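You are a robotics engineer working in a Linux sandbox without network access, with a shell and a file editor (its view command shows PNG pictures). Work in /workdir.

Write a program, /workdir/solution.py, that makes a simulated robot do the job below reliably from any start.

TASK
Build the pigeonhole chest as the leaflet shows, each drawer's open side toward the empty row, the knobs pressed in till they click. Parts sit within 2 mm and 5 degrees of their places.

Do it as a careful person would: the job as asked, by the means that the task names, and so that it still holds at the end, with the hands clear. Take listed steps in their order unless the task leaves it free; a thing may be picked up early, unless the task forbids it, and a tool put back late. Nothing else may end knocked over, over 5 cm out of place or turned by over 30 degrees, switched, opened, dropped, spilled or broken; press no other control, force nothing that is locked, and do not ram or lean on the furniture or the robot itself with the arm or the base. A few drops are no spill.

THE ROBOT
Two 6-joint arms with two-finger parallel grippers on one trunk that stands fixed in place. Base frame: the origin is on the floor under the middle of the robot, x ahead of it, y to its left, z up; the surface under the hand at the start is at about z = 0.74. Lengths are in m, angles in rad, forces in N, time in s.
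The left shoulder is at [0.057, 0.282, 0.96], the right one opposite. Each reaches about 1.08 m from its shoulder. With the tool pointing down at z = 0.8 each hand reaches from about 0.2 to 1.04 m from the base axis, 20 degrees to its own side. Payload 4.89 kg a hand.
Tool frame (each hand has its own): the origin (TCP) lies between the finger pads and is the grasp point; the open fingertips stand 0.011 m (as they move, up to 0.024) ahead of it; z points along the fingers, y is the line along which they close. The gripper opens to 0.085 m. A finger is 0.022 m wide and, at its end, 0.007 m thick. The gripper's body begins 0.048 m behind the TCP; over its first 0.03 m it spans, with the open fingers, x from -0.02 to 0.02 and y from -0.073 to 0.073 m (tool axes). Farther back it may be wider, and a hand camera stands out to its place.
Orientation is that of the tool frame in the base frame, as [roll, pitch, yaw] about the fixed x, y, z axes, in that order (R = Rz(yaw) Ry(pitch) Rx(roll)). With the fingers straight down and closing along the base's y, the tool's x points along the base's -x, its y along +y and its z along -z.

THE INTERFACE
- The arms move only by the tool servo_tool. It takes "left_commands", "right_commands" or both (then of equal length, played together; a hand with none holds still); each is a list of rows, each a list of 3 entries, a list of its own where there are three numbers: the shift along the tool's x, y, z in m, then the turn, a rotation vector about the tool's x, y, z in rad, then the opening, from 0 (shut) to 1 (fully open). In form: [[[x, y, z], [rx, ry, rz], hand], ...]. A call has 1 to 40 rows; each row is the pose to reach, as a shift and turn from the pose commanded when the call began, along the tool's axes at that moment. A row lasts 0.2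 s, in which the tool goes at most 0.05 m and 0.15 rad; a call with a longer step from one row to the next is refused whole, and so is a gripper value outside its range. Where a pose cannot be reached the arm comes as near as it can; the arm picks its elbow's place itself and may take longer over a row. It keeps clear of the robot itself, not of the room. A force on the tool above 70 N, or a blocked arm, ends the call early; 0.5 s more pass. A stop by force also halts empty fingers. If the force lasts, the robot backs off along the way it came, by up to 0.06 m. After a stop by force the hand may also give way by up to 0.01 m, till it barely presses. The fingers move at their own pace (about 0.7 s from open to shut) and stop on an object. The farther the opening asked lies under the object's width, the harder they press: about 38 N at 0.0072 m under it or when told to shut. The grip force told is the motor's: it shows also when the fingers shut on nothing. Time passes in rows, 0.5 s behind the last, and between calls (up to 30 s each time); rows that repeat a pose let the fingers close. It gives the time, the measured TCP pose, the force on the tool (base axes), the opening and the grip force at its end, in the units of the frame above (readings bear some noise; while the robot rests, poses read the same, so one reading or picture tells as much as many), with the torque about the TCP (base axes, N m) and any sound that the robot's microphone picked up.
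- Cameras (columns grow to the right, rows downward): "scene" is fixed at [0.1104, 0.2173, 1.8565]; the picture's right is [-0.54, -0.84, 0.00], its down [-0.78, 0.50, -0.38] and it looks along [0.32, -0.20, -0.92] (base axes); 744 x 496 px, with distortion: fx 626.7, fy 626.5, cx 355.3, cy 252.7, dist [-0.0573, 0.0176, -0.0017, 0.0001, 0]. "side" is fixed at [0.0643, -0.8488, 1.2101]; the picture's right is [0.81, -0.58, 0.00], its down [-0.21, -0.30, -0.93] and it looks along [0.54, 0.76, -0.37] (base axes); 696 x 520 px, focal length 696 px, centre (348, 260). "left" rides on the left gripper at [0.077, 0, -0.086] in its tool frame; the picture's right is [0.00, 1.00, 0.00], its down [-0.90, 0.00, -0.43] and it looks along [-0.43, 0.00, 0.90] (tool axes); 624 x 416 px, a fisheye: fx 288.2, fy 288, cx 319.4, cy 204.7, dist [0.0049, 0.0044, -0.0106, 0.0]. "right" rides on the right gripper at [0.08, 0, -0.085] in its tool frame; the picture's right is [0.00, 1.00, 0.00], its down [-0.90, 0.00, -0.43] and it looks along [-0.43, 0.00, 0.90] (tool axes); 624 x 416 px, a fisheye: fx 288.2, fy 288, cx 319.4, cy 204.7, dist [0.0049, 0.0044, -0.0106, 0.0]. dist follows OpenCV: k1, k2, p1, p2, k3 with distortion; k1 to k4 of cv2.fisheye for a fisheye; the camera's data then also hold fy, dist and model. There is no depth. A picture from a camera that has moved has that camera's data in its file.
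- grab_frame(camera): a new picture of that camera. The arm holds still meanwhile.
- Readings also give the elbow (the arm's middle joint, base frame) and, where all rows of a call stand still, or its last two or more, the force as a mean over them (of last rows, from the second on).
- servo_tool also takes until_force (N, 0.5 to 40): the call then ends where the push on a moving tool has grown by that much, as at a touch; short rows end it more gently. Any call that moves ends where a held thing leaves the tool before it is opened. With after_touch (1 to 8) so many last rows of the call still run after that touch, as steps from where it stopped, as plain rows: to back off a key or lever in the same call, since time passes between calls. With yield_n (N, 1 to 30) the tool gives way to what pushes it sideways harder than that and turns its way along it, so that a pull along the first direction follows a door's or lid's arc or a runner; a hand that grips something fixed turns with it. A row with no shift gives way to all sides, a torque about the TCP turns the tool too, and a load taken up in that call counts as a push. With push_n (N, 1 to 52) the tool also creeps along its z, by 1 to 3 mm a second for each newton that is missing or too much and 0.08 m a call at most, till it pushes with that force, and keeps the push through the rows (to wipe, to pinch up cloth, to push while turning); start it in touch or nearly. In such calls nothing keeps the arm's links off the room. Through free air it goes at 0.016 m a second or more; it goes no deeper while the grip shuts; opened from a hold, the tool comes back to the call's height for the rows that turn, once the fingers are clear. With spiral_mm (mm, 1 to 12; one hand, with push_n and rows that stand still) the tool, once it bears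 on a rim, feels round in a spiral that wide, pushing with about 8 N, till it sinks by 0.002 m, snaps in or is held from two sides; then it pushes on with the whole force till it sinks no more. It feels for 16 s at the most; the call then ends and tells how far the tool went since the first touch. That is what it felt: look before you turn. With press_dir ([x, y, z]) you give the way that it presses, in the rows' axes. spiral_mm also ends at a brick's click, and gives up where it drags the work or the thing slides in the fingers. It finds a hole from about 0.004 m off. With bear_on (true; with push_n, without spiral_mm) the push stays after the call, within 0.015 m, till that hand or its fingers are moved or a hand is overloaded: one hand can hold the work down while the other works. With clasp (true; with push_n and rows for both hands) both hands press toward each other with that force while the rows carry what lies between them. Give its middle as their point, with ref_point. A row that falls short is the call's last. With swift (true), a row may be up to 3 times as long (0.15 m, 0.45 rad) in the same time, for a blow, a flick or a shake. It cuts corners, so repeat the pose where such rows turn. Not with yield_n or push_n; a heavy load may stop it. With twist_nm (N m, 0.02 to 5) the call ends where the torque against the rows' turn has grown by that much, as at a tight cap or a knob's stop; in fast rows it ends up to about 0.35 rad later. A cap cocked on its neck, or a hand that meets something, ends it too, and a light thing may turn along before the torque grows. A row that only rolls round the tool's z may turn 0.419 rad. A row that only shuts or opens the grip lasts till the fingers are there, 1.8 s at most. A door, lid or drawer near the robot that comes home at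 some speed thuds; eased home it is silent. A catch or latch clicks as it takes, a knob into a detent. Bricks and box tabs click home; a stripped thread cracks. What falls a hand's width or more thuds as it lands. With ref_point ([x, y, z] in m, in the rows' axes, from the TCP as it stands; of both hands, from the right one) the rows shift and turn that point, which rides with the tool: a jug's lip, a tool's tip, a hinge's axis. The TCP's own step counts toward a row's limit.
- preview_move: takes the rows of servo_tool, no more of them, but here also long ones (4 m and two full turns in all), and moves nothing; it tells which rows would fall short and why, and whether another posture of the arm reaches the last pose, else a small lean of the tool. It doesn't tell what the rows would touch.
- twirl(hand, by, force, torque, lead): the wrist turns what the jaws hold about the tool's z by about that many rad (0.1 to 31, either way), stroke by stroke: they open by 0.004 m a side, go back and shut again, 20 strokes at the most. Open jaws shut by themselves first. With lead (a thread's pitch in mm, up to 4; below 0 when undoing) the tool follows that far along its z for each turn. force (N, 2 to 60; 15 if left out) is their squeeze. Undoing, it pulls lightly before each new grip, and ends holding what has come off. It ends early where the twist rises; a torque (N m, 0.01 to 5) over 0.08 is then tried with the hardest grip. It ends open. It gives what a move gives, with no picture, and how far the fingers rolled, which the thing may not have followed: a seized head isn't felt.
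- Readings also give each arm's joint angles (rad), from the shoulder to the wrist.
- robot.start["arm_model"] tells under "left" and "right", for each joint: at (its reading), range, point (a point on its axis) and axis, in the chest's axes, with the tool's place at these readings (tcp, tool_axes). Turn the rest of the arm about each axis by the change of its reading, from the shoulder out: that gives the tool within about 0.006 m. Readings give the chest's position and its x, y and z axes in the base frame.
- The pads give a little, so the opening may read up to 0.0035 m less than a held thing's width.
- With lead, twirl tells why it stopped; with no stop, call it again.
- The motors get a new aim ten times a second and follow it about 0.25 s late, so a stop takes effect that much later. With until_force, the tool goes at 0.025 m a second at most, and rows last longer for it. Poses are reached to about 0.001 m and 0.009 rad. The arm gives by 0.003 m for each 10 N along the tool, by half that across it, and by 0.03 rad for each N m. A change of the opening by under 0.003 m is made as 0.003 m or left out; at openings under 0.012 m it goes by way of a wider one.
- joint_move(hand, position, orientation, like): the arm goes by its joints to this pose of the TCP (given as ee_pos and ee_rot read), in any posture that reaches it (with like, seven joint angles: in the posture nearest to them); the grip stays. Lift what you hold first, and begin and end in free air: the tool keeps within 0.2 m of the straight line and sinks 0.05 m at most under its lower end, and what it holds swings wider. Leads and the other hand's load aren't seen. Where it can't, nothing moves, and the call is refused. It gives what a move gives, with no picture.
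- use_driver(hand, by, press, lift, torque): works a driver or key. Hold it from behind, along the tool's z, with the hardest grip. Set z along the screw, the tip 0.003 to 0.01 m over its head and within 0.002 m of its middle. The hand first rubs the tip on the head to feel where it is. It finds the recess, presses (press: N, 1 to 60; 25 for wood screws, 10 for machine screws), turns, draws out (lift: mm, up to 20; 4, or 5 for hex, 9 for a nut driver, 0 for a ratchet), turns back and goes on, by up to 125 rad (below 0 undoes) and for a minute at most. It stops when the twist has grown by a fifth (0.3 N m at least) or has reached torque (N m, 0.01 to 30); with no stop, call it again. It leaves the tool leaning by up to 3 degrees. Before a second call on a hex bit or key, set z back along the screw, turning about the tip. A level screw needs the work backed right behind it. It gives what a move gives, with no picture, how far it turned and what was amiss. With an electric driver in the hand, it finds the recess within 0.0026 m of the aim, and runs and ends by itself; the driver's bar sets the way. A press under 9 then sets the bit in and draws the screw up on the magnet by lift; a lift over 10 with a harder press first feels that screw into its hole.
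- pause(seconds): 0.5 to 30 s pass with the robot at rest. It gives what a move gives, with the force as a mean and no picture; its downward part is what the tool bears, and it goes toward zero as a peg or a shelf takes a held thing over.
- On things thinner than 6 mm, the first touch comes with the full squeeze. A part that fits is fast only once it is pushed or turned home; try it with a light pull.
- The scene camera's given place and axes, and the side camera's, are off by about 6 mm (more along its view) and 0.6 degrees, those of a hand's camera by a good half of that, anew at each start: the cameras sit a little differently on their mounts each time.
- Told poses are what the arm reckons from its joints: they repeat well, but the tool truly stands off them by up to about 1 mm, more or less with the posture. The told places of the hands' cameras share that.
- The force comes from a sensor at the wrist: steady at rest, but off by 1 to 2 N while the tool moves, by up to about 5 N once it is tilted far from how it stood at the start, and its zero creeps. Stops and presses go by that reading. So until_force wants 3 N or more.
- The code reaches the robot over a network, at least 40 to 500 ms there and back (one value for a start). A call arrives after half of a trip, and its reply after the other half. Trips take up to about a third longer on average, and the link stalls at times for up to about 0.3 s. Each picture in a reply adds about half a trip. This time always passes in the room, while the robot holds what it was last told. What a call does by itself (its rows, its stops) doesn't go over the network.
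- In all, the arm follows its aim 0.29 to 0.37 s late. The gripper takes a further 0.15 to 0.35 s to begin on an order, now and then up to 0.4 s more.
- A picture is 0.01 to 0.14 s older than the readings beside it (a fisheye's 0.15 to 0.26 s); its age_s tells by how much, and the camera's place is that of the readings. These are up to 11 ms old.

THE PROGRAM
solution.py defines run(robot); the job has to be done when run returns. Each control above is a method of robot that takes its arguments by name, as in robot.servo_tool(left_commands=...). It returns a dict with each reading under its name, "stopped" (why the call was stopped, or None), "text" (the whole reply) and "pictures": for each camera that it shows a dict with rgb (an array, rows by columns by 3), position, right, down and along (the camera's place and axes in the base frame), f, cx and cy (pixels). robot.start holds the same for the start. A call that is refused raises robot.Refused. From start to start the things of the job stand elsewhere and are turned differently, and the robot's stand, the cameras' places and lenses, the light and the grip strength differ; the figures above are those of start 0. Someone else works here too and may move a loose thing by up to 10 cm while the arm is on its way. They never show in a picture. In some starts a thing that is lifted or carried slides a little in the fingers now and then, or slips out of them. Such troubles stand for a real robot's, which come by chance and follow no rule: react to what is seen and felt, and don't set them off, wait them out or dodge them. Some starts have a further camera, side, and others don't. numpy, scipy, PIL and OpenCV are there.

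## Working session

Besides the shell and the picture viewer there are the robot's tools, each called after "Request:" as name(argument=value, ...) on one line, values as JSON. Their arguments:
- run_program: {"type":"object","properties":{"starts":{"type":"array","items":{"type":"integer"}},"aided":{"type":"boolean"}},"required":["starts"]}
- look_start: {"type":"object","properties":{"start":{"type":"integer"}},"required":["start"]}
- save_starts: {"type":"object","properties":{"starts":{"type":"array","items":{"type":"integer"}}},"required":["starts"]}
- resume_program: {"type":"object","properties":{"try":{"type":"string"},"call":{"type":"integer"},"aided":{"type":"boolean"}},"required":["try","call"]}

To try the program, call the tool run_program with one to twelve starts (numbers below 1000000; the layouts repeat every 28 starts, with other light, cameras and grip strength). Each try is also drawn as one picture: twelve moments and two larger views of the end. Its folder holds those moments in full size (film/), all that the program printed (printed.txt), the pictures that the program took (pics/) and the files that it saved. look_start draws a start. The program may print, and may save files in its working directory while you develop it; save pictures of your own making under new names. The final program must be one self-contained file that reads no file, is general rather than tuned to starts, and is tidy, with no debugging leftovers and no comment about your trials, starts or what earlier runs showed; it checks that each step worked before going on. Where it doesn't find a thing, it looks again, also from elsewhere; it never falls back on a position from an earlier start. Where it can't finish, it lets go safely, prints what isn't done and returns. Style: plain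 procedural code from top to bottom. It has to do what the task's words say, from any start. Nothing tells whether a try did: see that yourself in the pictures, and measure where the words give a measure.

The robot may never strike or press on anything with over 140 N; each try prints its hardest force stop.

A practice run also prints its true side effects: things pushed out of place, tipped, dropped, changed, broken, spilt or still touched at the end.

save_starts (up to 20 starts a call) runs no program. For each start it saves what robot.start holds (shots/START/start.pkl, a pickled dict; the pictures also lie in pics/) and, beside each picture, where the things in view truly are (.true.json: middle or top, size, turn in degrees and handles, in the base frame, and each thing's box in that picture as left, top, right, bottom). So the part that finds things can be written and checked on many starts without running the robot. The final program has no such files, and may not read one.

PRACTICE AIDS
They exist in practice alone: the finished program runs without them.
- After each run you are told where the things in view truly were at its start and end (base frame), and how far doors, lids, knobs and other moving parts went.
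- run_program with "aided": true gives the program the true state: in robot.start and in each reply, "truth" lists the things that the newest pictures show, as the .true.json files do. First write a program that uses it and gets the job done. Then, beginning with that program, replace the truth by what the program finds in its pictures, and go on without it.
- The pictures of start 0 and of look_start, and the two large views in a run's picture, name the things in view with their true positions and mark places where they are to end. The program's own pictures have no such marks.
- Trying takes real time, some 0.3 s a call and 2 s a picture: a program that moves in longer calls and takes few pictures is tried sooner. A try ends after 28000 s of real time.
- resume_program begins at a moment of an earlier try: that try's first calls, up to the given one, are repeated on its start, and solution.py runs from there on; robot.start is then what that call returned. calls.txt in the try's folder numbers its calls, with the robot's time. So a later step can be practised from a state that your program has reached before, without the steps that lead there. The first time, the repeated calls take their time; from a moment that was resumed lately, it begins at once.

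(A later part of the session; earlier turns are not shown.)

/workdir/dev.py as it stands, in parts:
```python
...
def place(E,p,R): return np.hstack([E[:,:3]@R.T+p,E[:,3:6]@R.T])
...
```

```bash
cd /workdir; mkdir -p src; cat > src/a_head.py <<'E'
"""Builds the pigeonhole chest: shelves, uprights, edge strips, drawers, knobs."""
import cv2
import numpy as np
from scipy.ndimage import gaussian_filter1d
from scipy.optimize import least_squares
from scipy.spatial.transform import Rotation

TABLE = 0.74
UP = np.array([0.0, 0.0, 1.0])
HANDS = ("left", "right")
SHOULDER = {"left": np.array([0.06, 0.42, 0.96]), "right": np.array([0.06, -0.42, 0.96])}
FULL_OPENING = 0.085

state = {}


# ---------------------------------------------------------------- poses (4 x 4 matrices)

def turn(vector):
    return Rotation.from_rotvec(vector).as_matrix()


def pose(place=(0, 0, 0), vector=(0, 0, 0)):
    T = np.eye(4)
    T[:3, :3], T[:3, 3] = turn(vector), place
    return T


def flat(x, y, z, yaw=0.0):
    return pose((x, y, z), (0, 0, yaw))


def inv(T):
    return np.linalg.inv(T)


def carry(T, points):
    return np.asarray(points, float) @ T[:3, :3].T + T[:3, 3]


def twist(T):
    """The six numbers that pose() makes T of."""
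    return np.r_[T[:3, 3], Rotation.from_matrix(T[:3, :3]).as_rotvec()]


def yaw_of(T):
    return np.arctan2(T[1, 0], T[0, 0])


def wrap(angle):
    return (angle + np.pi) % (2 * np.pi) - np.pi


def gap(A, B):
    """The level distance between two poses."""
    return np.linalg.norm(A[:2, 3] - B[:2, 3])


def raised(T, dz):
    return pose((0, 0, dz)) @ T


def tool(place, yaw, lean=0.0):
    """A hand pointing down, its camera looking toward yaw; a lean above 0 swings the fingers that way."""
    return pose(place, (0, 0, yaw)) @ pose(vector=(0, np.pi - lean, 0))


def tool_yaw(T):
    return np.arctan2(-T[0, 1], T[1, 1])
E
cat > src/b_move.py <<'E'


# ---------------------------------------------------------------- moving

def take_readings(reply):
    state["read"] = reply
    return reply


def reading(hand, name):
    return np.array(state["read"][hand + "_" + name], float)


def measured(hand):
    T = pose(reading(hand, "ee_pos"))
    T[:3, :3] = Rotation.from_euler("xyz", reading(hand, "ee_rot")).as_matrix()
    return T


def heading(hand, place):
    """The direction of the arm's plane when the wrist stands over a place."""
    dx, dy = place[:2] - SHOULDER[hand][:2]
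    side = np.arcsin(min(0.133 / np.hypot(dx, dy), 1.0))
    return np.arctan2(dy, dx) + (side if hand == "left" else -side)


def wrist_of(T):
    return T[:3, 3] - 0.242 * T[:3, 2]


def wrist_turn(hand, T):
    """About how far the last joint stands from the middle of its range."""
    return wrap(tool_yaw(T) - heading(hand, wrist_of(T)))


def first_wrist_joint(hand, T):
    a = heading(hand, wrist_of(T))
    across = np.array([-np.sin(a), np.cos(a), 0.0])
    axis = np.cross(T[:3, 2], across)
    return wrist_of(T) - 0.1 * axis / np.linalg.norm(axis) + across * (0.133 if hand == "left" else -0.133)


def slack(hand, T):
    """How much reach the arm has left at a pose, in m."""
    return 0.817 - np.linalg.norm(first_wrist_joint(hand, T) - SHOULDER[hand])


def reachable(hand, T):
    return slack(hand, T) > 0.012 and abs(wrist_turn(hand, T)) < 2.85


def within_reach(hand, T):
    """The pose, drawn toward the shoulder as far as it has to be."""
    inward = np.r_[SHOULDER[hand][:2] - T[:2, 3], 0.0]
    for _ in range(60):
        if slack(hand, T) > 0.02:
            break
        T = pose(0.01 * inward / np.linalg.norm(inward)) @ T
    return T


def leaned_to_reach(hand, T):
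    """The pose, leaned outward about the grasp point as far as it has to be."""
    a = heading(hand, T[:3, 3])
    for _ in range(30):
        if slack(hand, T) > 0.011:
            break
        T = T.copy()
        T[:3, :3] = turn(0.02 * np.array([np.sin(a), -np.cos(a), 0.0])) @ T[:3, :3]
    return T


def line(hand, A, B, step=0.04):
    """Poses from A to B, turning the way round that the last joint allows."""
    yaws = [heading(hand, wrist_of(T)) + wrist_turn(hand, T) for T in (A, B)]
    if gap(A, B) < 0.02 and abs(wrap(yaws[1] - yaws[0])) < 0.3:
        yaws[1] = yaws[0] + wrap(yaws[1] - yaws[0])
    rest = [turn((0, 0, -yaw)) @ T[:3, :3] for yaw, T in zip(yaws, (A, B))]
    swing = Rotation.from_matrix(rest[0].T @ rest[1]).as_rotvec()
    angle = np.hypot(yaws[1] - yaws[0], np.linalg.norm(swing))
    count = int(max(np.linalg.norm(B[:3, 3] - A[:3, 3]) / step, angle / min(0.11, 10 * step))) + 1
    poses = []
    for t in np.arange(1, count + 1) / count:
        T = pose(A[:3, 3] + t * (B[:3, 3] - A[:3, 3]), (0, 0, yaws[0] + t * (yaws[1] - yaws[0])))
        T[:3, :3] = T[:3, :3] @ rest[0] @ turn(t * swing)
        poses.append(T)
    return poses


def play(hand, poses, **options):
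    """Sends poses as rows. Returns why the arm stopped early, or None."""
    for first in range(0, len(poses), 40):
        back = inv(state["aim"][hand])
        part = poses[first:first + 40]
        rows = [twist(back @ T) for T in part]
        rows = [[row[:3].tolist(), row[3:].tolist(), state["grip"][hand] / FULL_OPENING] for row in rows]
        reply = take_readings(state["robot"].servo_tool(**{hand + "_commands": rows}, **options))
        now = measured(hand)
        off = np.abs(twist(inv(now) @ part[-1]))
        free = np.linalg.norm(reading(hand, "wrist_force")) < 2.0
        drifted = free and (off[:3].max() > 0.0015 or off[3:].max() > 0.012)
        state["aim"][hand] = now if reply["stopped"] or drifted or "push_n" in options else part[-1]
        if reply["stopped"]:
            return reply["stopped"]
    return None


def move(hand, *goals, step=0.04, rest=0, **options):
    """Straight lines through the goals, then so many rows at rest."""
    poses, last = [], state["aim"][hand]
    for goal in goals:
        goal = leaned_to_reach(hand, goal)
        poses += line(hand, last, goal, step)
        last = goal
    return play(hand, poses + [last] * rest, **options)


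def set_grip(hand, width):
    """Asks for an opening, waits for the fingers and returns the opening they have."""
    state["grip"][hand] = float(np.clip(width, 0.0, FULL_OPENING))
    play(hand, [state["aim"][hand]] * 3)
    return float(reading(hand, "grip_width"))


def fingertip(width):
    """How far the fingertips stand ahead of the grasp point at an opening."""
    return np.sqrt(0.0572 ** 2 - (width / 2 - 0.0062) ** 2) - 0.0328
E
cat > exp1.py <<'E'


import pickle
def run(robot):
    state.update(robot=robot, read=robot.start)
    state["aim"] = {h: measured(h) for h in HANDS}
    state["grip"] = {h: FULL_OPENING for h in HANDS}
    shots=[]; truth={}
    def snap(h,name):
        r=robot.grab_frame(camera=h)
        shots.append((name,h,r['pictures'][h],measured(h),r['truth']))
    def over(h,c,height,yaw,lean):
        T=tool((0,0,0),yaw,lean)
        d=T[:3,:3]@np.array([-np.sin(0.19),0,np.cos(0.19)])
        cam=np.array(c)-d*height/-d[2]
        T[:3,3]=cam-T[:3,:3]@np.array([0.078,0,-0.086])
        return within_reach(h,T)
    case=[t for t in robot.start['truth'] if 'case' in t['name']][0]['centre']
    c=np.array([case[0],case[1],0.816])
    park={'left':tool((0.42,0.45,1.05),0),'right':tool((0.42,-0.45,1.05),0)}
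    move('right',park['right'])
    for h in HANDS:
        s=1 if h=='left' else -1
        move(h,over(h,(0.63,0.02*s,0.74),0.5,0,-0.2),rest=2); snap(h,'first')
        a=heading(h,c)
        for dy,lean,ht in [(0,0,.3),(1.5,0,.21),(0,-.4,.22),(-1.5,0,.21)]:
            st=move(h,over(h,c,ht,a+dy,lean),rest=2); snap(h,'cal'); print(h,st,np.round(twist(inv(measured(h))@state['aim'][h]),4),reading(h,'joint angles'),wrist_turn(h,measured(h)),slack(h,measured(h)))
        for x in (0.48,0.76):
            for y in ((0.32,) if h=='left' else (-0.25,-0.48)):
                st=move(h,over(h,(x,y,0.74),0.38,0,-0.2),rest=2); snap(h,'survey'); print(h,st,slack(h,measured(h)))
        move(h,park[h])
    pickle.dump((shots,{k:v for k,v in robot.start.items() if k!='pictures'},{h:{k:v for k,v in robot.start['pictures'][h].items() if k!='rgb'} for h in HANDS}),open('shots.pkl','wb'))
E
cat src/a_head.py src/b_move.py exp1.py > solution.py; python3 -c "
from solution import *
print(np.round(tool((0,0,0),0,0.3),3)); print(tool_yaw(tool((0,0,0),1,0.3)))
T=tool((0.5845,0.2735,1.101),0); print(first_wrist_joint('left',T),heading('left',T[:3,3]))
T=tool((0.5696,-0.1741,1.012),0); print(first_wrist_joint('right',T),heading('right',T[:3,3]))
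"
```

```text
[[-0.955  0.     0.296  0.   ]
 [ 0.     1.     0.     0.   ]
 [-0.296  0.    -0.955  0.   ]
 [ 0.     0.     0.     1.   ]]
1.0
[0.48794393 0.40902094 1.343     ] -0.025649734870314217
[ 0.49986995 -0.32518514  1.254     ] 0.21230373438439748
```

Request:
run_program(starts=[28,29,30,31,32,35,37,41,46,47,49,50], aided=true)

```text
start 28: the program ran to its end; ended at 80 s after 35 calls; force stops 0; side effects: none; picture: runs/008_start28/film.png
truly, at the start (base frame, m): pigeonhole case middle [0.596, 0.059, 0.782], turned -89.0 degrees; slotted shelf middle [0.56, 0.32, 0.781], turned -90.0 degrees; slotted shelf middle [0.6, 0.32, 0.781], turned -90.0 degrees; slotted upright middle [0.64, 0.32, 0.781], turned -90.0 degrees; slotted upright middle [0.68, 0.32, 0.781], turned -90.0 degrees; small drawer middle [0.636, -0.28, 0.775], turned -167.0 degrees; small drawer middle [0.547, -0.129, 0.775], turned -122.0 degrees; small drawer middle [0.445, -0.123, 0.775], turned -35.0 degrees; small drawer middle [0.673, -0.124, 0.775], turned 108.0 degrees; small drawer middle [0.537, -0.316, 0.775], turned -178.0 degrees; small drawer middle [0.717, -0.413, 0.775], turned 95.0 degrees; edge strip middle [0.45, 0.085, 0.745], turned -96.0 degrees; edge strip middle [0.441, -0.3, 0.745], turned -89.0 degrees; maple knob middle [0.384, 0.161, 0.75], turned -52.0 degrees; maple knob middle [0.509, 0.426, 0.75], turned -63.0 degrees; maple knob middle [0.396, 0.217, 0.75], turned -83.0 degrees
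truly, at the end (base frame, m): pigeonhole case middle [0.596, 0.059, 0.782], turned -89.0 degrees; slotted shelf middle [0.56, 0.32, 0.781], turned -90.0 degrees; slotted shelf middle [0.6, 0.32, 0.781], turned -90.0 degrees; slotted upright middle [0.64, 0.32, 0.781], turned -90.0 degrees; slotted upright middle [0.68, 0.32, 0.781], turned -90.0 degrees; small drawer middle [0.636, -0.28, 0.775], turned -167.0 degrees; small drawer middle [0.547, -0.129, 0.775], turned -122.0 degrees; small drawer middle [0.445, -0.123, 0.775], turned -35.0 degrees; small drawer middle [0.673, -0.124, 0.775], turned 108.0 degrees; small drawer middle [0.537, -0.316, 0.775], turned -178.0 degrees; small drawer middle [0.717, -0.413, 0.775], turned 95.0 degrees; edge strip middle [0.45, 0.085, 0.745], turned -96.0 degrees; edge strip middle [0.441, -0.3, 0.745], turned -89.0 degrees; maple knob middle [0.384, 0.161, 0.75], turned -52.0 degrees; maple knob middle [0.509, 0.426, 0.75], turned -63.0 degrees; maple knob middle [0.396, 0.217, 0.75], turned -83.0 degrees
left None [-0.0004  0.0002  0.0002  0.0036 -0.      0.0028] [0.386 0.407 0.    1.365 1.772 1.574 0.003] 0.004507215908393203 0.18233406891776893
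left None [-0.0005  0.0004 -0.0004  0.0036 -0.003  -0.004 ] [0.325 0.422 0.    1.585 2.002 1.567 1.435] 1.4366152885639618 0.24278655957508433
left None [-0.0001 -0.0001 -0.0007 -0.0043 -0.003   0.0017] [0.382 0.888 0.    0.785 1.271 1.567 0.   ] 0.001815453918417198 0.06186779928103481
left None [ 0.      0.0003 -0.0004 -0.0046  0.      0.0038] [ 0.442  0.456  0.     1.536  1.984  1.571 -1.44 ] -1.4376565153533591 0.22870156521420792
left None 0.2861250835257859
left None 0.04068717556726775
right None [ 0.0002 -0.0001  0.0002  0.0004  0.002  -0.0036] [0.541 0.588 0.    1.087 1.679 1.571 0.002] -0.003638610291330391 0.11714237110020842
right None [ 0.0001 -0.0002 -0.0001  0.0004  0.002   0.0034] [ 0.593  0.614  0.     1.281  1.895  1.569 -1.452] 1.451317373757547 0.16140070771241932
right None [-0.0002 -0.0002 -0.0002 -0.0046 -0.     -0.0024] [ 0.538  1.065  0.     0.449  1.114  1.578 -0.003] 0.0038001253382247135 0.020198489037136835
right None [0.0001 0.0003 0.0004 0.0036 0.002  0.0042] [0.489 0.581 0.    1.337 1.92  1.573 1.443] -1.4429844955810767 0.17548659525285992
right None 0.2717821781357608
right None 0.2920971852693094
right None 0.029725363645365044
right None 0.045253621539060984

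start 29: the program ran to its end; ended at 65 s after 35 calls; force stops 0; side effects: none; picture: runs/008_start29/film.png
truly, at the start (base frame, m): pigeonhole case middle [0.675, -0.05, 0.782], turned -90.0 degrees; slotted shelf middle [0.66, 0.22, 0.781], turned -90.0 degrees; slotted shelf middle [0.7, 0.22, 0.781], turned -90.0 degrees; slotted upright middle [0.74, 0.22, 0.781], turned -90.0 degrees; slotted upright middle [0.78, 0.22, 0.781], turned -90.0 degrees; small drawer middle [0.587, -0.239, 0.775], turned 32.0 degrees; small drawer middle [0.578, -0.374, 0.775], turned 86.0 degrees; small drawer middle [0.63, -0.484, 0.775], turned -141.0 degrees; small drawer middle [0.697, -0.389, 0.775], turned -11.0 degrees; small drawer middle [0.745, -0.506, 0.775], turned -17.0 degrees; small drawer middle [0.745, -0.235, 0.775], turned -82.0 degrees; edge strip middle [0.458, 0.084, 0.745], turned 88.0 degrees; edge strip middle [0.501, -0.281, 0.745], turned -82.0 degrees; maple knob middle [0.617, 0.192, 0.75], turned 124.0 degrees; maple knob middle [0.522, -0.132, 0.75], turned 3.0 degrees; maple knob middle [0.54, 0.099, 0.75], turned 35.0 degrees
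truly, at the end (base frame, m): pigeonhole case middle [0.675, -0.05, 0.782], turned -90.0 degrees; slotted shelf middle [0.66, 0.22, 0.781], turned -90.0 degrees; slotted shelf middle [0.7, 0.22, 0.781], turned -90.0 degrees; slotted upright middle [0.74, 0.22, 0.781], turned -90.0 degrees; slotted upright middle [0.78, 0.22, 0.781], turned -90.0 degrees; small drawer middle [0.587, -0.239, 0.775], turned 32.0 degrees; small drawer middle [0.578, -0.374, 0.775], turned 86.0 degrees; small drawer middle [0.63, -0.484, 0.775], turned -141.0 degrees; small drawer middle [0.697, -0.389, 0.775], turned -11.0 degrees; small drawer middle [0.745, -0.506, 0.775], turned -17.0 degrees; small drawer middle [0.745, -0.235, 0.775], turned -82.0 degrees; edge strip middle [0.458, 0.084, 0.745], turned 88.0 degrees; edge strip middle [0.501, -0.281, 0.745], turned -82.0 degrees; maple knob middle [0.617, 0.192, 0.75], turned 124.0 degrees; maple knob middle [0.522, -0.132, 0.75], turned 3.0 degrees; maple knob middle [0.54, 0.099, 0.75], turned 35.0 degrees
left None [ 0.0002 -0.0003 -0.0007  0.0036 -0.      0.0033] [0.48  0.754 0.    0.813 1.567 1.574 0.003] 0.00401091366533235 0.06630982058743085
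left None [ 0.0009  0.0004  0.      0.0016 -0.002  -0.0015] [0.428 0.721 0.    1.101 1.819 1.569 1.447] 1.4475726057911826 0.12032734276934498
left None [ 0.0004 -0.0003 -0.0002  0.0015  0.002   0.0002] [ 0.463  1.04   0.     0.496  1.138  1.58  -0.016] -0.01666288374503022 0.024792819708851166
left None [-0.     -0.0005 -0.0005 -0.0016 -0.002   0.0023] [ 0.527  0.756  0.     1.04   1.794  1.571 -1.449] -1.4484698211392284 0.1078753645814734
left None 0.285066910403435
left None 0.04007620697730219
right None [-0.0004  0.      0.0004  0.0016  0.005   0.0014] [ 0.353  0.583  0.     1.098  1.686  1.569 -0.003] 0.0019547817814102864 0.11944813462480697
right None [ 0.0004 -0.0003 -0.0002  0.0006  0.     -0.0016] [ 0.407  0.613  0.     1.285  1.897  1.571 -1.447] 1.4450735974845097 0.1623765724098717
right None [-0.0006 -0.0001  0.0002  0.0019  0.002   0.004 ] [ 0.347  1.056  0.     0.466  1.124  1.573 -0.012] 0.00923108497796088 0.02217203620686603
right None [-0.      0.0005  0.0001  0.0016 -0.002   0.0022] [0.3   0.578 0.    1.34  1.922 1.569 1.442] -1.4438432964390917 0.17633906503350671
right None 0.2717088161042005
right None 0.29166454956496923
right None 0.029553502696028633
right None 0.04414886953446251

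start 30: the program ran to its end; ended at 64 s after 35 calls; force stops 0; side effects: none; picture: runs/008_start30/film.png
truly, at the start (base frame, m): pigeonhole case middle [0.525, 0.05, 0.782], turned -90.0 degrees; slotted shelf middle [0.51, 0.32, 0.781], turned -90.0 degrees; slotted shelf middle [0.55, 0.32, 0.781], turned -90.0 degrees; slotted upright middle [0.59, 0.32, 0.781], turned -90.0 degrees; slotted upright middle [0.63, 0.32, 0.781], turned -90.0 degrees; small drawer middle [0.65, -0.246, 0.775], turned 164.0 degrees; small drawer middle [0.361, -0.047, 0.775], turned -13.0 degrees; small drawer middle [0.492, -0.412, 0.775], turned -134.0 degrees; small drawer middle [0.538, -0.133, 0.775], turned 158.0 degrees; small drawer middle [0.432, -0.186, 0.775], turned -90.0 degrees; small drawer middle [0.651, -0.434, 0.775], turned 159.0 degrees; edge strip middle [0.379, 0.128, 0.745], turned -100.0 degrees; edge strip middle [0.387, -0.362, 0.745], turned -72.0 degrees; maple knob middle [0.459, 0.497, 0.75], turned -163.0 degrees; maple knob middle [0.583, 0.44, 0.75], turned 5.0 degrees; maple knob middle [0.35, 0.33, 0.75], turned 40.0 degrees
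truly, at the end (base frame, m): pigeonhole case middle [0.525, 0.05, 0.782], turned -90.0 degrees; slotted shelf middle [0.51, 0.32, 0.781], turned -90.0 degrees; slotted shelf middle [0.55, 0.32, 0.781], turned -90.0 degrees; slotted upright middle [0.59, 0.32, 0.781], turned -90.0 degrees; slotted upright middle [0.63, 0.32, 0.781], turned -90.0 degrees; small drawer middle [0.65, -0.246, 0.775], turned 164.0 degrees; small drawer middle [0.361, -0.047, 0.775], turned -13.0 degrees; small drawer middle [0.492, -0.412, 0.775], turned -134.0 degrees; small drawer middle [0.538, -0.133, 0.775], turned 158.0 degrees; small drawer middle [0.432, -0.186, 0.775], turned -90.0 degrees; small drawer middle [0.651, -0.434, 0.775], turned 159.0 degrees; edge strip middle [0.379, 0.128, 0.745], turned -100.0 degrees; edge strip middle [0.387, -0.362, 0.745], turned -72.0 degrees; maple knob middle [0.459, 0.497, 0.75], turned -163.0 degrees; maple knob middle [0.583, 0.44, 0.75], turned 5.0 degrees; maple knob middle [0.35, 0.33, 0.75], turned 40.0 degrees
left None [-0.0004  0.      0.0007 -0.0016  0.002  -0.0042] [ 0.443  0.283  0.     1.536  1.819  1.569 -0.005] -0.004806810460074473 0.22867685469575472
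left None [ 0.0002 -0.0005 -0.0001  0.0006 -0.005  -0.001 ] [0.377 0.304 0.    1.754 2.058 1.566 1.431] 1.4315837368636695 0.29361187289287793
left None [-0.0003  0.0001  0.0006 -0.0015  0.002   0.0026] [0.445 0.731 0.    1.065 1.398 1.571 0.002] 0.0026464450368846038 0.11280391818747715
left None [ 0.0004  0.0002  0.0001  0.0036 -0.      0.0008] [ 0.51   0.34   0.     1.705  2.047  1.573 -1.436] -1.4343711486143043 0.27854166896792587
left None 0.28602400825546614
left None 0.0413935772618117
right None [ 0.      0.0003  0.0003 -0.0016  0.002   0.0004] [ 0.586  0.443  0.     1.312  1.756  1.573 -0.002] 0.00031664778103834834 0.16934613649969232
right None [ 0.      0.0004 -0.0002  0.0036 -0.004  -0.0006] [ 0.646  0.489  0.     1.484  1.969  1.573 -1.443] 1.440820541880159 0.21404058664099523
right None [-0.0003  0.0007 -0.0004  0.0018 -0.003  -0.0006] [ 0.586  0.942  0.     0.684  1.223  1.571 -0.002] 9.473770461010389e-05 0.04728007236196774
right None [-0.0006 -0.0003  0.0004  0.0016 -0.002   0.0022] [0.529 0.452 0.    1.541 1.993 1.567 1.438] -1.4399558019350978 0.22973118609923393
right None 0.2713839105221434
right None 0.2922124120979738
right None 0.02987745260465846
right None 0.04438691324277877

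start 31: the program ran to its end; ended at 77 s after 35 calls; force stops 0; side effects: none; picture: runs/008_start31/film.png
truly, at the start (base frame, m): pigeonhole case middle [0.675, -0.05, 0.782], turned -90.0 degrees; slotted shelf middle [0.66, 0.22, 0.781], turned -90.0 degrees; slotted shelf middle [0.7, 0.22, 0.781], turned -90.0 degrees; slotted upright middle [0.74, 0.22, 0.781], turned -90.0 degrees; slotted upright middle [0.78, 0.22, 0.781], turned -90.0 degrees; small drawer middle [0.785, -0.295, 0.775], turned 88.0 degrees; small drawer middle [0.611, -0.328, 0.775], turned -6.0 degrees; small drawer middle [0.59, -0.535, 0.775], turned 96.0 degrees; small drawer middle [0.885, -0.411, 0.775], turned -39.0 degrees; small drawer middle [0.637, -0.43, 0.775], turned 122.0 degrees; small drawer middle [0.687, -0.55, 0.775], turned -10.0 degrees; edge strip middle [0.54, -0.049, 0.745], turned -94.0 degrees; edge strip middle [0.642, -0.222, 0.745], turned -3.0 degrees; maple knob middle [0.488, -0.052, 0.75], turned 87.0 degrees; maple knob middle [0.772, 0.087, 0.75], turned 162.0 degrees; maple knob middle [0.649, 0.094, 0.75], turned 80.0 degrees
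truly, at the end (base frame, m): pigeonhole case middle [0.675, -0.05, 0.782], turned -90.0 degrees; slotted shelf middle [0.66, 0.22, 0.781], turned -90.0 degrees; slotted shelf middle [0.7, 0.22, 0.781], turned -90.0 degrees; slotted upright middle [0.74, 0.22, 0.781], turned -90.0 degrees; slotted upright middle [0.78, 0.22, 0.781], turned -90.0 degrees; small drawer middle [0.785, -0.295, 0.775], turned 88.0 degrees; small drawer middle [0.611, -0.328, 0.775], turned -6.0 degrees; small drawer middle [0.59, -0.535, 0.775], turned 96.0 degrees; small drawer middle [0.885, -0.411, 0.775], turned -39.0 degrees; small drawer middle [0.637, -0.43, 0.775], turned 122.0 degrees; small drawer middle [0.687, -0.55, 0.775], turned -10.0 degrees; edge strip middle [0.54, -0.049, 0.745], turned -94.0 degrees; edge strip middle [0.642, -0.222, 0.745], turned -3.0 degrees; maple knob middle [0.488, -0.052, 0.75], turned 87.0 degrees; maple knob middle [0.772, 0.087, 0.75], turned 162.0 degrees; maple knob middle [0.649, 0.094, 0.75], turned 80.0 degrees
left None [-0.0004  0.0007 -0.0002 -0.0036 -0.002  -0.0007] [ 0.478  0.752  0.     0.813  1.566  1.567 -0.002] -0.0009328337900678108 0.06625164438445985
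left None [-0.0009  0.0005  0.0002 -0.0004 -0.003  -0.0005] [0.429 0.719 0.    1.101 1.82  1.567 1.449] 1.4505902816251162 0.12064093958184563
left None [0.0001 0.0003 0.0007 0.0011 0.005  0.0012] [ 0.463  1.037  0.     0.501  1.143  1.58  -0.014] -0.015044314413016124 0.025117891334497267
left None [ 0.0006 -0.0006  0.0006  0.0056 -0.      0.0023] [ 0.529  0.75   0.     1.049  1.805  1.571 -1.45 ] -1.4480841460677063 0.10920178989210017
left None 0.28480482785628614
left None 0.039782121162888706
right None [-0.0007  0.0003  0.0011  0.0004  0.002  -0.0046] [0.354 0.585 0.    1.093 1.679 1.571 0.002] -0.004032355922710451 0.11864655283031211
right None [-0.0003  0.0002  0.0004 -0.0016 -0.002  -0.0016] [ 0.407  0.611  0.     1.286  1.901  1.573 -1.447] 1.4453428167661642 0.16229056518986973
right None [-0.0004 -0.0003  0.0007 -0.0017  0.002   0.0003] [ 0.349  1.056  0.     0.463  1.122  1.576 -0.005] 0.006000593772731655 0.0215392736658806
right None [ 0.0004 -0.0004  0.0005  0.0004  0.002   0.0032] [0.302 0.581 0.    1.333 1.915 1.573 1.443] -1.4438357258528214 0.17500528850920705
right None 0.27098607511139616
right None 0.2909647709653065
right None 0.029407203974468277
right None 0.0432344121088275

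start 32: the program ran to its end; ended at 62 s after 35 calls; force stops 0; side effects: none; picture: runs/008_start32/film.png
truly, at the start (base frame, m): pigeonhole case middle [0.601, -0.026, 0.782], turned -173.0 degrees; slotted shelf middle [0.56, 0.22, 0.781], turned -90.0 degrees; slotted shelf middle [0.6, 0.22, 0.781], turned -90.0 degrees; slotted upright middle [0.64, 0.22, 0.781], turned -90.0 degrees; slotted upright middle [0.68, 0.22, 0.781], turned -90.0 degrees; small drawer middle [0.435, -0.227, 0.775], turned -134.0 degrees; small drawer middle [0.439, -0.401, 0.775], turned 155.0 degrees; small drawer middle [0.556, -0.308, 0.775], turned -93.0 degrees; small drawer middle [0.673, -0.192, 0.775], turned 124.0 degrees; small drawer middle [0.722, -0.344, 0.775], turned 40.0 degrees; small drawer middle [0.591, -0.408, 0.775], turned 137.0 degrees; edge strip middle [0.445, -0.024, 0.745], turned -97.0 degrees; edge strip middle [0.477, -0.5, 0.745], turned -2.0 degrees; maple knob middle [0.418, 0.305, 0.753], turned 101.0 degrees; maple knob middle [0.427, 0.389, 0.75], turned 138.0 degrees; maple knob middle [0.526, 0.129, 0.75], turned 77.0 degrees
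truly, at the end (base frame, m): pigeonhole case middle [0.601, -0.026, 0.782], turned -173.0 degrees; slotted shelf middle [0.56, 0.22, 0.781], turned -90.0 degrees; slotted shelf middle [0.6, 0.22, 0.781], turned -90.0 degrees; slotted upright middle [0.64, 0.22, 0.781], turned -90.0 degrees; slotted upright middle [0.68, 0.22, 0.781], turned -90.0 degrees; small drawer middle [0.435, -0.227, 0.775], turned -134.0 degrees; small drawer middle [0.439, -0.401, 0.775], turned 155.0 degrees; small drawer middle [0.556, -0.308, 0.775], turned -93.0 degrees; small drawer middle [0.673, -0.192, 0.775], turned 124.0 degrees; small drawer middle [0.722, -0.344, 0.775], turned 40.0 degrees; small drawer middle [0.591, -0.408, 0.775], turned 137.0 degrees; edge strip middle [0.445, -0.024, 0.745], turned -97.0 degrees; edge strip middle [0.477, -0.5, 0.745], turned -2.0 degrees; maple knob middle [0.418, 0.305, 0.753], turned 101.0 degrees; maple knob middle [0.427, 0.389, 0.75], turned 138.0 degrees; maple knob middle [0.526, 0.129, 0.75], turned 77.0 degrees
left None [ 0.0002  0.0004 -0.0003 -0.0016  0.      0.005 ] [0.497 0.545 0.    1.159 1.703 1.569 0.002] 0.005088280789498079 0.13293007095190368
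left None [ 0.0004  0.0002 -0.0003 -0.0006 -0.002   0.0002] [0.442 0.543 0.    1.4   1.941 1.569 1.443] 1.4443820023727634 0.1915293268705448
left None [ 0.      0.0001  0.0004 -0.0016  0.002   0.    ] [ 0.492  1.025  0.     0.527  1.154  1.571 -0.007] -0.0037599083373125453 0.02799131102357999
left None [-0.0003 -0.0005 -0.0003 -0.0006 -0.002  -0.002 ] [ 0.552  0.576  0.     1.344  1.92   1.571 -1.449] -1.4478591376348398 0.17733277969194283
left None 0.2868777782207764
left None 0.04062810486302426
right None [-0.0001  0.0006  0.0001  0.0016  0.002   0.0002] [ 0.426  0.463  0.     1.285  1.749  1.569 -0.003] 0.00159824966984079 0.16246011140358474
right None [-0.     -0.      0.0001  0.0016 -0.002  -0.0008] [ 0.485  0.504  0.     1.459  1.962  1.573 -1.443] 1.4419882945803888 0.20734700054899236
right None [ 0.0003  0.0005  0.0002  0.0005 -0.003   0.0002] [ 0.428  0.977  0.     0.616  1.19   1.571 -0.002] 0.0006718248096158064 0.0384495768081653
right None [ 0.0003  0.0001  0.0004 -0.0016 -0.005   0.001 ] [0.368 0.469 0.    1.51  1.977 1.567 1.44 ] -1.4395266065283212 0.2215844530231632
right None 0.2716876906316754
right None 0.2920300311291112
right None 0.030581545508325036
right None 0.04489739816771443

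start 35: the program ran to its end; ended at 64 s after 35 calls; force stops 0; side effects: none; picture: runs/008_start35/film.png
truly, at the start (base frame, m): pigeonhole case middle [0.734, 0.058, 0.782], turned -177.0 degrees; slotted shelf middle [0.71, 0.32, 0.781], turned -90.0 degrees; slotted shelf middle [0.75, 0.32, 0.781], turned -90.0 degrees; slotted upright middle [0.79, 0.32, 0.781], turned -90.0 degrees; slotted upright middle [0.83, 0.32, 0.781], turned -90.0 degrees; small drawer middle [0.686, -0.141, 0.775], turned -54.0 degrees; small drawer middle [0.836, -0.139, 0.775], turned 76.0 degrees; small drawer middle [0.947, -0.207, 0.775], turned -103.0 degrees; small drawer middle [0.699, -0.421, 0.775], turned -149.0 degrees; small drawer middle [0.779, -0.274, 0.775], turned -151.0 degrees; small drawer middle [0.797, -0.453, 0.775], turned -19.0 degrees; edge strip middle [0.555, 0.052, 0.745], turned -99.0 degrees; edge strip middle [0.587, -0.231, 0.745], turned -77.0 degrees; maple knob middle [0.536, 0.192, 0.75], turned 98.0 degrees; maple knob middle [0.675, 0.199, 0.75], turned 26.0 degrees; maple knob middle [0.585, 0.197, 0.75], turned 1.0 degrees
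truly, at the end (base frame, m): pigeonhole case middle [0.734, 0.058, 0.782], turned -177.0 degrees; slotted shelf middle [0.71, 0.32, 0.781], turned -90.0 degrees; slotted shelf middle [0.75, 0.32, 0.781], turned -90.0 degrees; slotted upright middle [0.79, 0.32, 0.781], turned -90.0 degrees; slotted upright middle [0.83, 0.32, 0.781], turned -90.0 degrees; small drawer middle [0.686, -0.141, 0.775], turned -54.0 degrees; small drawer middle [0.836, -0.139, 0.775], turned 76.0 degrees; small drawer middle [0.947, -0.207, 0.775], turned -103.0 degrees; small drawer middle [0.699, -0.421, 0.775], turned -149.0 degrees; small drawer middle [0.779, -0.274, 0.775], turned -151.0 degrees; small drawer middle [0.797, -0.453, 0.775], turned -19.0 degrees; edge strip middle [0.555, 0.052, 0.745], turned -99.0 degrees; edge strip middle [0.587, -0.231, 0.745], turned -77.0 degrees; maple knob middle [0.536, 0.192, 0.75], turned 98.0 degrees; maple knob middle [0.675, 0.199, 0.75], turned 26.0 degrees; maple knob middle [0.585, 0.197, 0.75], turned 1.0 degrees
left None [-0.0005 -0.0001 -0.0004  0.0006  0.002   0.0006] [0.316 0.723 0.    0.867 1.59  1.571 0.   ] 0.0006311880415905691 0.07571744348644571
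left None [ 0.0004 -0.0002 -0.0007 -0.0016 -0.001  -0.0033] [0.265 0.695 0.    1.15  1.847 1.569 1.443] 1.445943423790931 0.1306864930660553
left None [-0.0002  0.0002 -0.0003  0.0042 -0.002  -0.0013] [ 0.304  1.047  0.     0.483  1.129  1.581 -0.014] -0.016174188961823877 0.02324791236047441
left None [-0.      0.0006 -0.0003 -0.0036 -0.     -0.0014] [ 0.367  0.73   0.     1.086  1.812  1.571 -1.454] -1.4521373675095555 0.11703322608520628
left None 0.2863549735753018
left None 0.04062510590551194
right None [ 0.0005 -0.0005  0.0005  0.0016 -0.005  -0.0016] [ 0.452  0.923  0.     0.501  1.421  1.569 -0.002] 0.00019072810924081196 0.02510740463630634
right None [ 0.0002 -0.0002  0.0004  0.0016 -0.002  -0.0036] [ 0.501  0.909  0.     0.759  1.667  1.573 -1.45 ] 1.4498865625468937 0.058155714212425824
right None [ 0.0006 -0.0003  0.      0.0014 -0.      0.0004] [ 0.429  1.058  0.     0.464  1.122  1.58  -0.024] 0.023742674733034708 0.02164172743396897
right None [-0.0004 -0.0004 -0.0001 -0.0036  0.      0.0042] [0.408 0.871 0.    0.831 1.698 1.571 1.449] -1.4504745974405202 0.06902381744929931
right None 0.2727426169321071
right None 0.2928896701701932
right None 0.030729860016902144
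right None 0.04596791786121723

start 37: the program ran to its end; ended at 67 s after 35 calls; force stops 0; side effects: none; picture: runs/008_start37/film.png
truly, at the start (base frame, m): pigeonhole case middle [0.69, -0.081, 0.782], turned -83.0 degrees; slotted shelf middle [0.66, 0.17, 0.781], turned -90.0 degrees; slotted shelf middle [0.7, 0.17, 0.781], turned -90.0 degrees; slotted upright middle [0.74, 0.17, 0.781], turned -90.0 degrees; slotted upright middle [0.78, 0.17, 0.781], turned -90.0 degrees; small drawer middle [0.799, -0.416, 0.775], turned -94.0 degrees; small drawer middle [0.56, -0.548, 0.775], turned 135.0 degrees; small drawer middle [0.765, -0.622, 0.775], turned 143.0 degrees; small drawer middle [0.668, -0.272, 0.775], turned 12.0 degrees; small drawer middle [0.677, -0.42, 0.775], turned -105.0 degrees; small drawer middle [0.561, -0.252, 0.775], turned 89.0 degrees; edge strip middle [0.531, -0.039, 0.745], turned -78.0 degrees; edge strip middle [0.488, -0.326, 0.745], turned -96.0 degrees; maple knob middle [0.679, 0.344, 0.75], turned 120.0 degrees; maple knob middle [0.609, 0.069, 0.75], turned 3.0 degrees; maple knob middle [0.54, 0.348, 0.75], turned -32.0 degrees
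truly, at the end (base frame, m): pigeonhole case middle [0.69, -0.081, 0.782], turned -83.0 degrees; slotted shelf middle [0.66, 0.17, 0.781], turned -90.0 degrees; slotted shelf middle [0.7, 0.17, 0.781], turned -90.0 degrees; slotted upright middle [0.74, 0.17, 0.781], turned -90.0 degrees; slotted upright middle [0.78, 0.17, 0.781], turned -90.0 degrees; small drawer middle [0.799, -0.416, 0.775], turned -94.0 degrees; small drawer middle [0.56, -0.548, 0.775], turned 135.0 degrees; small drawer middle [0.765, -0.622, 0.775], turned 143.0 degrees; small drawer middle [0.668, -0.272, 0.775], turned 12.0 degrees; small drawer middle [0.677, -0.42, 0.775], turned -105.0 degrees; small drawer middle [0.561, -0.252, 0.775], turned 89.0 degrees; edge strip middle [0.531, -0.039, 0.745], turned -78.0 degrees; edge strip middle [0.488, -0.326, 0.745], turned -96.0 degrees; maple knob middle [0.679, 0.344, 0.75], turned 120.0 degrees; maple knob middle [0.609, 0.069, 0.75], turned 3.0 degrees; maple knob middle [0.54, 0.348, 0.75], turned -32.0 degrees
left None [-0.0002  0.0002 -0.0002 -0.0016  0.      0.0032] [0.504 0.866 0.    0.613 1.478 1.569 0.002] 0.0029920692247085157 0.03795293514492526
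left None [-0.0003  0.0004  0.0008 -0.0004  0.002   0.0004] [0.457 0.803 0.    0.953 1.756 1.573 1.452] 1.4541462755935273 0.0905515840488802
left None [-0.0001  0.0003  0.0002 -0.0005 -0.003   0.0048] [ 0.483  1.051  0.     0.476  1.124  1.58  -0.016] -0.016134188711717456 0.02266747368129185
left None [ 0.0005  0.      0.0004  0.0006 -0.003  -0.0028] [ 0.553  0.84   0.     0.888  1.728  1.574 -1.456] -1.45427366915037 0.07886915986943133
left None 0.2867305272141143
left None 0.04114736821274323
right None [ 0.      0.0004  0.0005 -0.0016 -0.002  -0.0051] [0.305 0.583 0.    1.094 1.676 1.573 0.003] -0.0051035451809382515 0.11923258295090777
right None [ 0.      0.0004  0.0001 -0.0036 -0.002  -0.0041] [ 0.36   0.607  0.     1.293  1.904  1.574 -1.443] 1.4422718597644906 0.16479228768984555
right None [ 0.0002  0.0006 -0.0001 -0.0023  0.      0.0018] [ 0.3    1.049  0.     0.48   1.129  1.576 -0.007] 0.008463234878640868 0.02341606115288697
right None [ 0.0001  0.0002 -0.0002  0.0016  0.004  -0.0023] [0.253 0.574 0.    1.349 1.925 1.574 1.449] -1.450038791798396 0.17835372142242212
right None 0.2715157218168478
right None 0.2925816863560051
right None 0.02979795455401746
right None 0.044499212670089605

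start 41: the program ran to its end; ended at 64 s after 35 calls; force stops 0; side effects: none; picture: runs/008_start41/film.png
truly, at the start (base frame, m): pigeonhole case middle [0.675, -0.05, 0.782], turned -90.0 degrees; slotted shelf middle [0.66, 0.22, 0.781], turned -90.0 degrees; slotted shelf middle [0.7, 0.22, 0.781], turned -90.0 degrees; slotted upright middle [0.74, 0.22, 0.781], turned -90.0 degrees; slotted upright middle [0.78, 0.22, 0.781], turned -90.0 degrees; small drawer middle [0.505, -0.08, 0.775], turned 71.0 degrees; small drawer middle [0.607, -0.294, 0.775], turned 38.0 degrees; small drawer middle [0.627, -0.393, 0.775], turned 45.0 degrees; small drawer middle [0.731, -0.221, 0.775], turned -169.0 degrees; small drawer middle [0.723, -0.445, 0.775], turned 153.0 degrees; small drawer middle [0.882, -0.36, 0.775], turned 11.0 degrees; edge strip middle [0.687, 0.093, 0.745], turned -1.0 degrees; edge strip middle [0.545, -0.295, 0.745], turned -90.0 degrees; maple knob middle [0.827, 0.217, 0.75], turned 146.0 degrees; maple knob middle [0.621, 0.212, 0.756], turned -24.0 degrees; maple knob middle [0.501, 0.157, 0.75], turned -113.0 degrees
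truly, at the end (base frame, m): pigeonhole case middle [0.675, -0.05, 0.782], turned -90.0 degrees; slotted shelf middle [0.66, 0.22, 0.781], turned -90.0 degrees; slotted shelf middle [0.7, 0.22, 0.781], turned -90.0 degrees; slotted upright middle [0.74, 0.22, 0.781], turned -90.0 degrees; slotted upright middle [0.78, 0.22, 0.781], turned -90.0 degrees; small drawer middle [0.505, -0.08, 0.775], turned 71.0 degrees; small drawer middle [0.607, -0.294, 0.775], turned 38.0 degrees; small drawer middle [0.627, -0.393, 0.775], turned 45.0 degrees; small drawer middle [0.731, -0.221, 0.775], turned -169.0 degrees; small drawer middle [0.723, -0.445, 0.775], turned 153.0 degrees; small drawer middle [0.882, -0.36, 0.775], turned 11.0 degrees; edge strip middle [0.687, 0.093, 0.745], turned -1.0 degrees; edge strip middle [0.545, -0.295, 0.745], turned -90.0 degrees; maple knob middle [0.827, 0.217, 0.75], turned 146.0 degrees; maple knob middle [0.621, 0.212, 0.756], turned -24.0 degrees; maple knob middle [0.501, 0.157, 0.75], turned -113.0 degrees
left None [-0.0004 -0.0002 -0.0002 -0.0006 -0.003   0.0033] [0.478 0.754 0.    0.812 1.562 1.571 0.002] 0.0028433962923508638 0.06603014027408616
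left None [ 0.0003 -0.0003  0.0005  0.0016  0.002   0.0005] [0.429 0.719 0.    1.101 1.819 1.573 1.45 ] 1.4515751486747925 0.1207386545143958
left None [ 0.     -0.0005 -0.0001 -0.0009 -0.001  -0.0016] [ 0.461  1.042  0.     0.494  1.134  1.578 -0.019] -0.018305066089939093 0.02438490667896054
left None [ 0.0006 -0.0001  0.0002  0.0016 -0.002  -0.0007] [ 0.529  0.752  0.     1.045  1.799  1.573 -1.452] -1.450516726341419 0.1086621609056646
left None 0.2848663320942513
left None 0.040220671563693466
right None [-0.0006  0.0001 -0.0001 -0.0036 -0.     -0.0006] [0.354 0.586 0.    1.091 1.677 1.574 0.   ] -0.001753605928808355 0.11836203461338257
right None [ 0.0001 -0.     -0.0006  0.0036 -0.001  -0.0036] [ 0.407  0.614  0.     1.281  1.892  1.573 -1.445] 1.4433422513893914 0.16146377235753517
right None [ 0.0003  0.0002 -0.0001  0.0038  0.     -0.0006] [ 0.347  1.059  0.     0.459  1.121  1.571 -0.007] 0.005090432890585639 0.021234228040160064
right None [ 0.0004 -0.0002 -0.0006  0.0016  0.003  -0.0008] [0.302 0.581 0.    1.339 1.922 1.574 1.447] -1.4480735821943016 0.17590050013192182
right None 0.271022579434241
right None 0.29198291716058766
right None 0.02911069655169296
right None 0.04421425174574656

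start 46: the program ran to its end; ended at 71 s after 35 calls; force stops 0; side effects: none; picture: runs/008_start46/film.png
truly, at the start (base frame, m): pigeonhole case middle [0.504, -0.01, 0.782], turned 178.0 degrees; slotted shelf middle [0.51, 0.22, 0.781], turned -90.0 degrees; slotted shelf middle [0.55, 0.22, 0.781], turned -90.0 degrees; slotted upright middle [0.59, 0.22, 0.781], turned -90.0 degrees; slotted upright middle [0.63, 0.22, 0.781], turned -90.0 degrees; small drawer middle [0.484, -0.221, 0.775], turned -120.0 degrees; small drawer middle [0.581, -0.566, 0.775], turned -142.0 degrees; small drawer middle [0.525, -0.403, 0.775], turned 77.0 degrees; small drawer middle [0.6, -0.254, 0.775], turned 70.0 degrees; small drawer middle [0.641, -0.358, 0.775], turned 13.0 degrees; small drawer middle [0.432, -0.39, 0.775], turned -110.0 degrees; edge strip middle [0.348, -0.084, 0.745], turned -92.0 degrees; edge strip middle [0.339, -0.328, 0.745], turned -77.0 degrees; maple knob middle [0.338, 0.079, 0.75], turned 78.0 degrees; maple knob middle [0.471, 0.163, 0.75], turned -38.0 degrees; maple knob middle [0.713, 0.245, 0.75], turned -13.0 degrees
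truly, at the end (base frame, m): pigeonhole case middle [0.504, -0.01, 0.782], turned 178.0 degrees; slotted shelf middle [0.51, 0.22, 0.781], turned -90.0 degrees; slotted shelf middle [0.55, 0.22, 0.781], turned -90.0 degrees; slotted upright middle [0.59, 0.22, 0.781], turned -90.0 degrees; slotted upright middle [0.63, 0.22, 0.781], turned -90.0 degrees; small drawer middle [0.484, -0.221, 0.775], turned -120.0 degrees; small drawer middle [0.581, -0.566, 0.775], turned -142.0 degrees; small drawer middle [0.525, -0.403, 0.775], turned 77.0 degrees; small drawer middle [0.6, -0.254, 0.775], turned 70.0 degrees; small drawer middle [0.641, -0.358, 0.775], turned 13.0 degrees; small drawer middle [0.432, -0.39, 0.775], turned -110.0 degrees; edge strip middle [0.348, -0.084, 0.745], turned -92.0 degrees; edge strip middle [0.339, -0.328, 0.745], turned -77.0 degrees; maple knob middle [0.338, 0.079, 0.75], turned 78.0 degrees; maple knob middle [0.471, 0.163, 0.75], turned -38.0 degrees; maple knob middle [0.713, 0.245, 0.75], turned -13.0 degrees
left None [-0.0004 -0.0002  0.0003  0.0006  0.001  -0.0011] [ 0.55   0.339  0.     1.461  1.801  1.571 -0.003] -0.0011039482552206437 0.20769520975201883
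left None [ 0.     -0.0001  0.0004  0.0016 -0.002   0.0001] [0.489 0.358 0.    1.677 2.033 1.571 1.436] 1.4371067327172957 0.27021574927612024
left None [-0.0001  0.0004 -0.      0.0001  0.004   0.0036] [0.552 0.798 0.    0.949 1.351 1.571 0.003] 0.003785122397294227 0.09030276619055189
left None [ 0.      0.0001  0.0002  0.0036 -0.002  -0.0021] [ 0.613  0.391  0.     1.632  2.026  1.573 -1.442] -1.439710582499651 0.256382729379131
left None 0.2863635930504179
left None 0.04130760949088286
right None [-0.0008  0.0001 -0.0001 -0.0016  0.002  -0.0021] [0.522 0.305 0.    1.506 1.813 1.573 0.002] -0.0026785141349199293 0.2204784404286141
right None [-0.0006 -0.0007 -0.      0.0036 -0.002   0.0009] [ 0.585  0.363  0.     1.67   2.03   1.571 -1.442] 1.438254510964188 0.26804978727256124
right None [-0.0005  0.0004 -0.0002 -0.0003 -0.      0.0045] [ 0.522  0.759  0.     1.018  1.377  1.571 -0.005] 0.004726731042458354 0.10318562865952419
right None [0.0001 0.0004 0.     0.0036 0.002  0.0027] [0.459 0.325 0.    1.726 2.054 1.571 1.431] -1.433875600621918 0.2850108211328689
right None 0.27068784207598784
right None 0.29204135166652756
right None 0.029239742168185145
right None 0.043762539323145555

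start 47: the program ran to its end; ended at 76 s after 35 calls; force stops 0; side effects: none; picture: runs/008_start47/film.png
truly, at the start (base frame, m): pigeonhole case middle [0.67, -0.059, 0.782], turned -90.0 degrees; slotted shelf middle [0.61, 0.22, 0.781], turned -90.0 degrees; slotted shelf middle [0.65, 0.22, 0.781], turned -90.0 degrees; slotted upright middle [0.69, 0.22, 0.781], turned -90.0 degrees; slotted upright middle [0.73, 0.22, 0.781], turned -90.0 degrees; small drawer middle [0.543, -0.239, 0.775], turned 117.0 degrees; small drawer middle [0.582, -0.442, 0.775], turned -140.0 degrees; small drawer middle [0.689, -0.475, 0.775], turned -90.0 degrees; small drawer middle [0.711, -0.216, 0.775], turned -73.0 degrees; small drawer middle [0.731, -0.352, 0.775], turned 87.0 degrees; small drawer middle [0.481, -0.515, 0.775], turned 11.0 degrees; edge strip middle [0.542, 0.009, 0.745], turned 92.0 degrees; edge strip middle [0.47, -0.288, 0.745], turned 93.0 degrees; maple knob middle [0.428, 0.219, 0.749], turned 124.0 degrees; maple knob middle [0.444, 0.278, 0.75], turned 166.0 degrees; maple knob middle [0.77, 0.195, 0.75], turned -161.0 degrees
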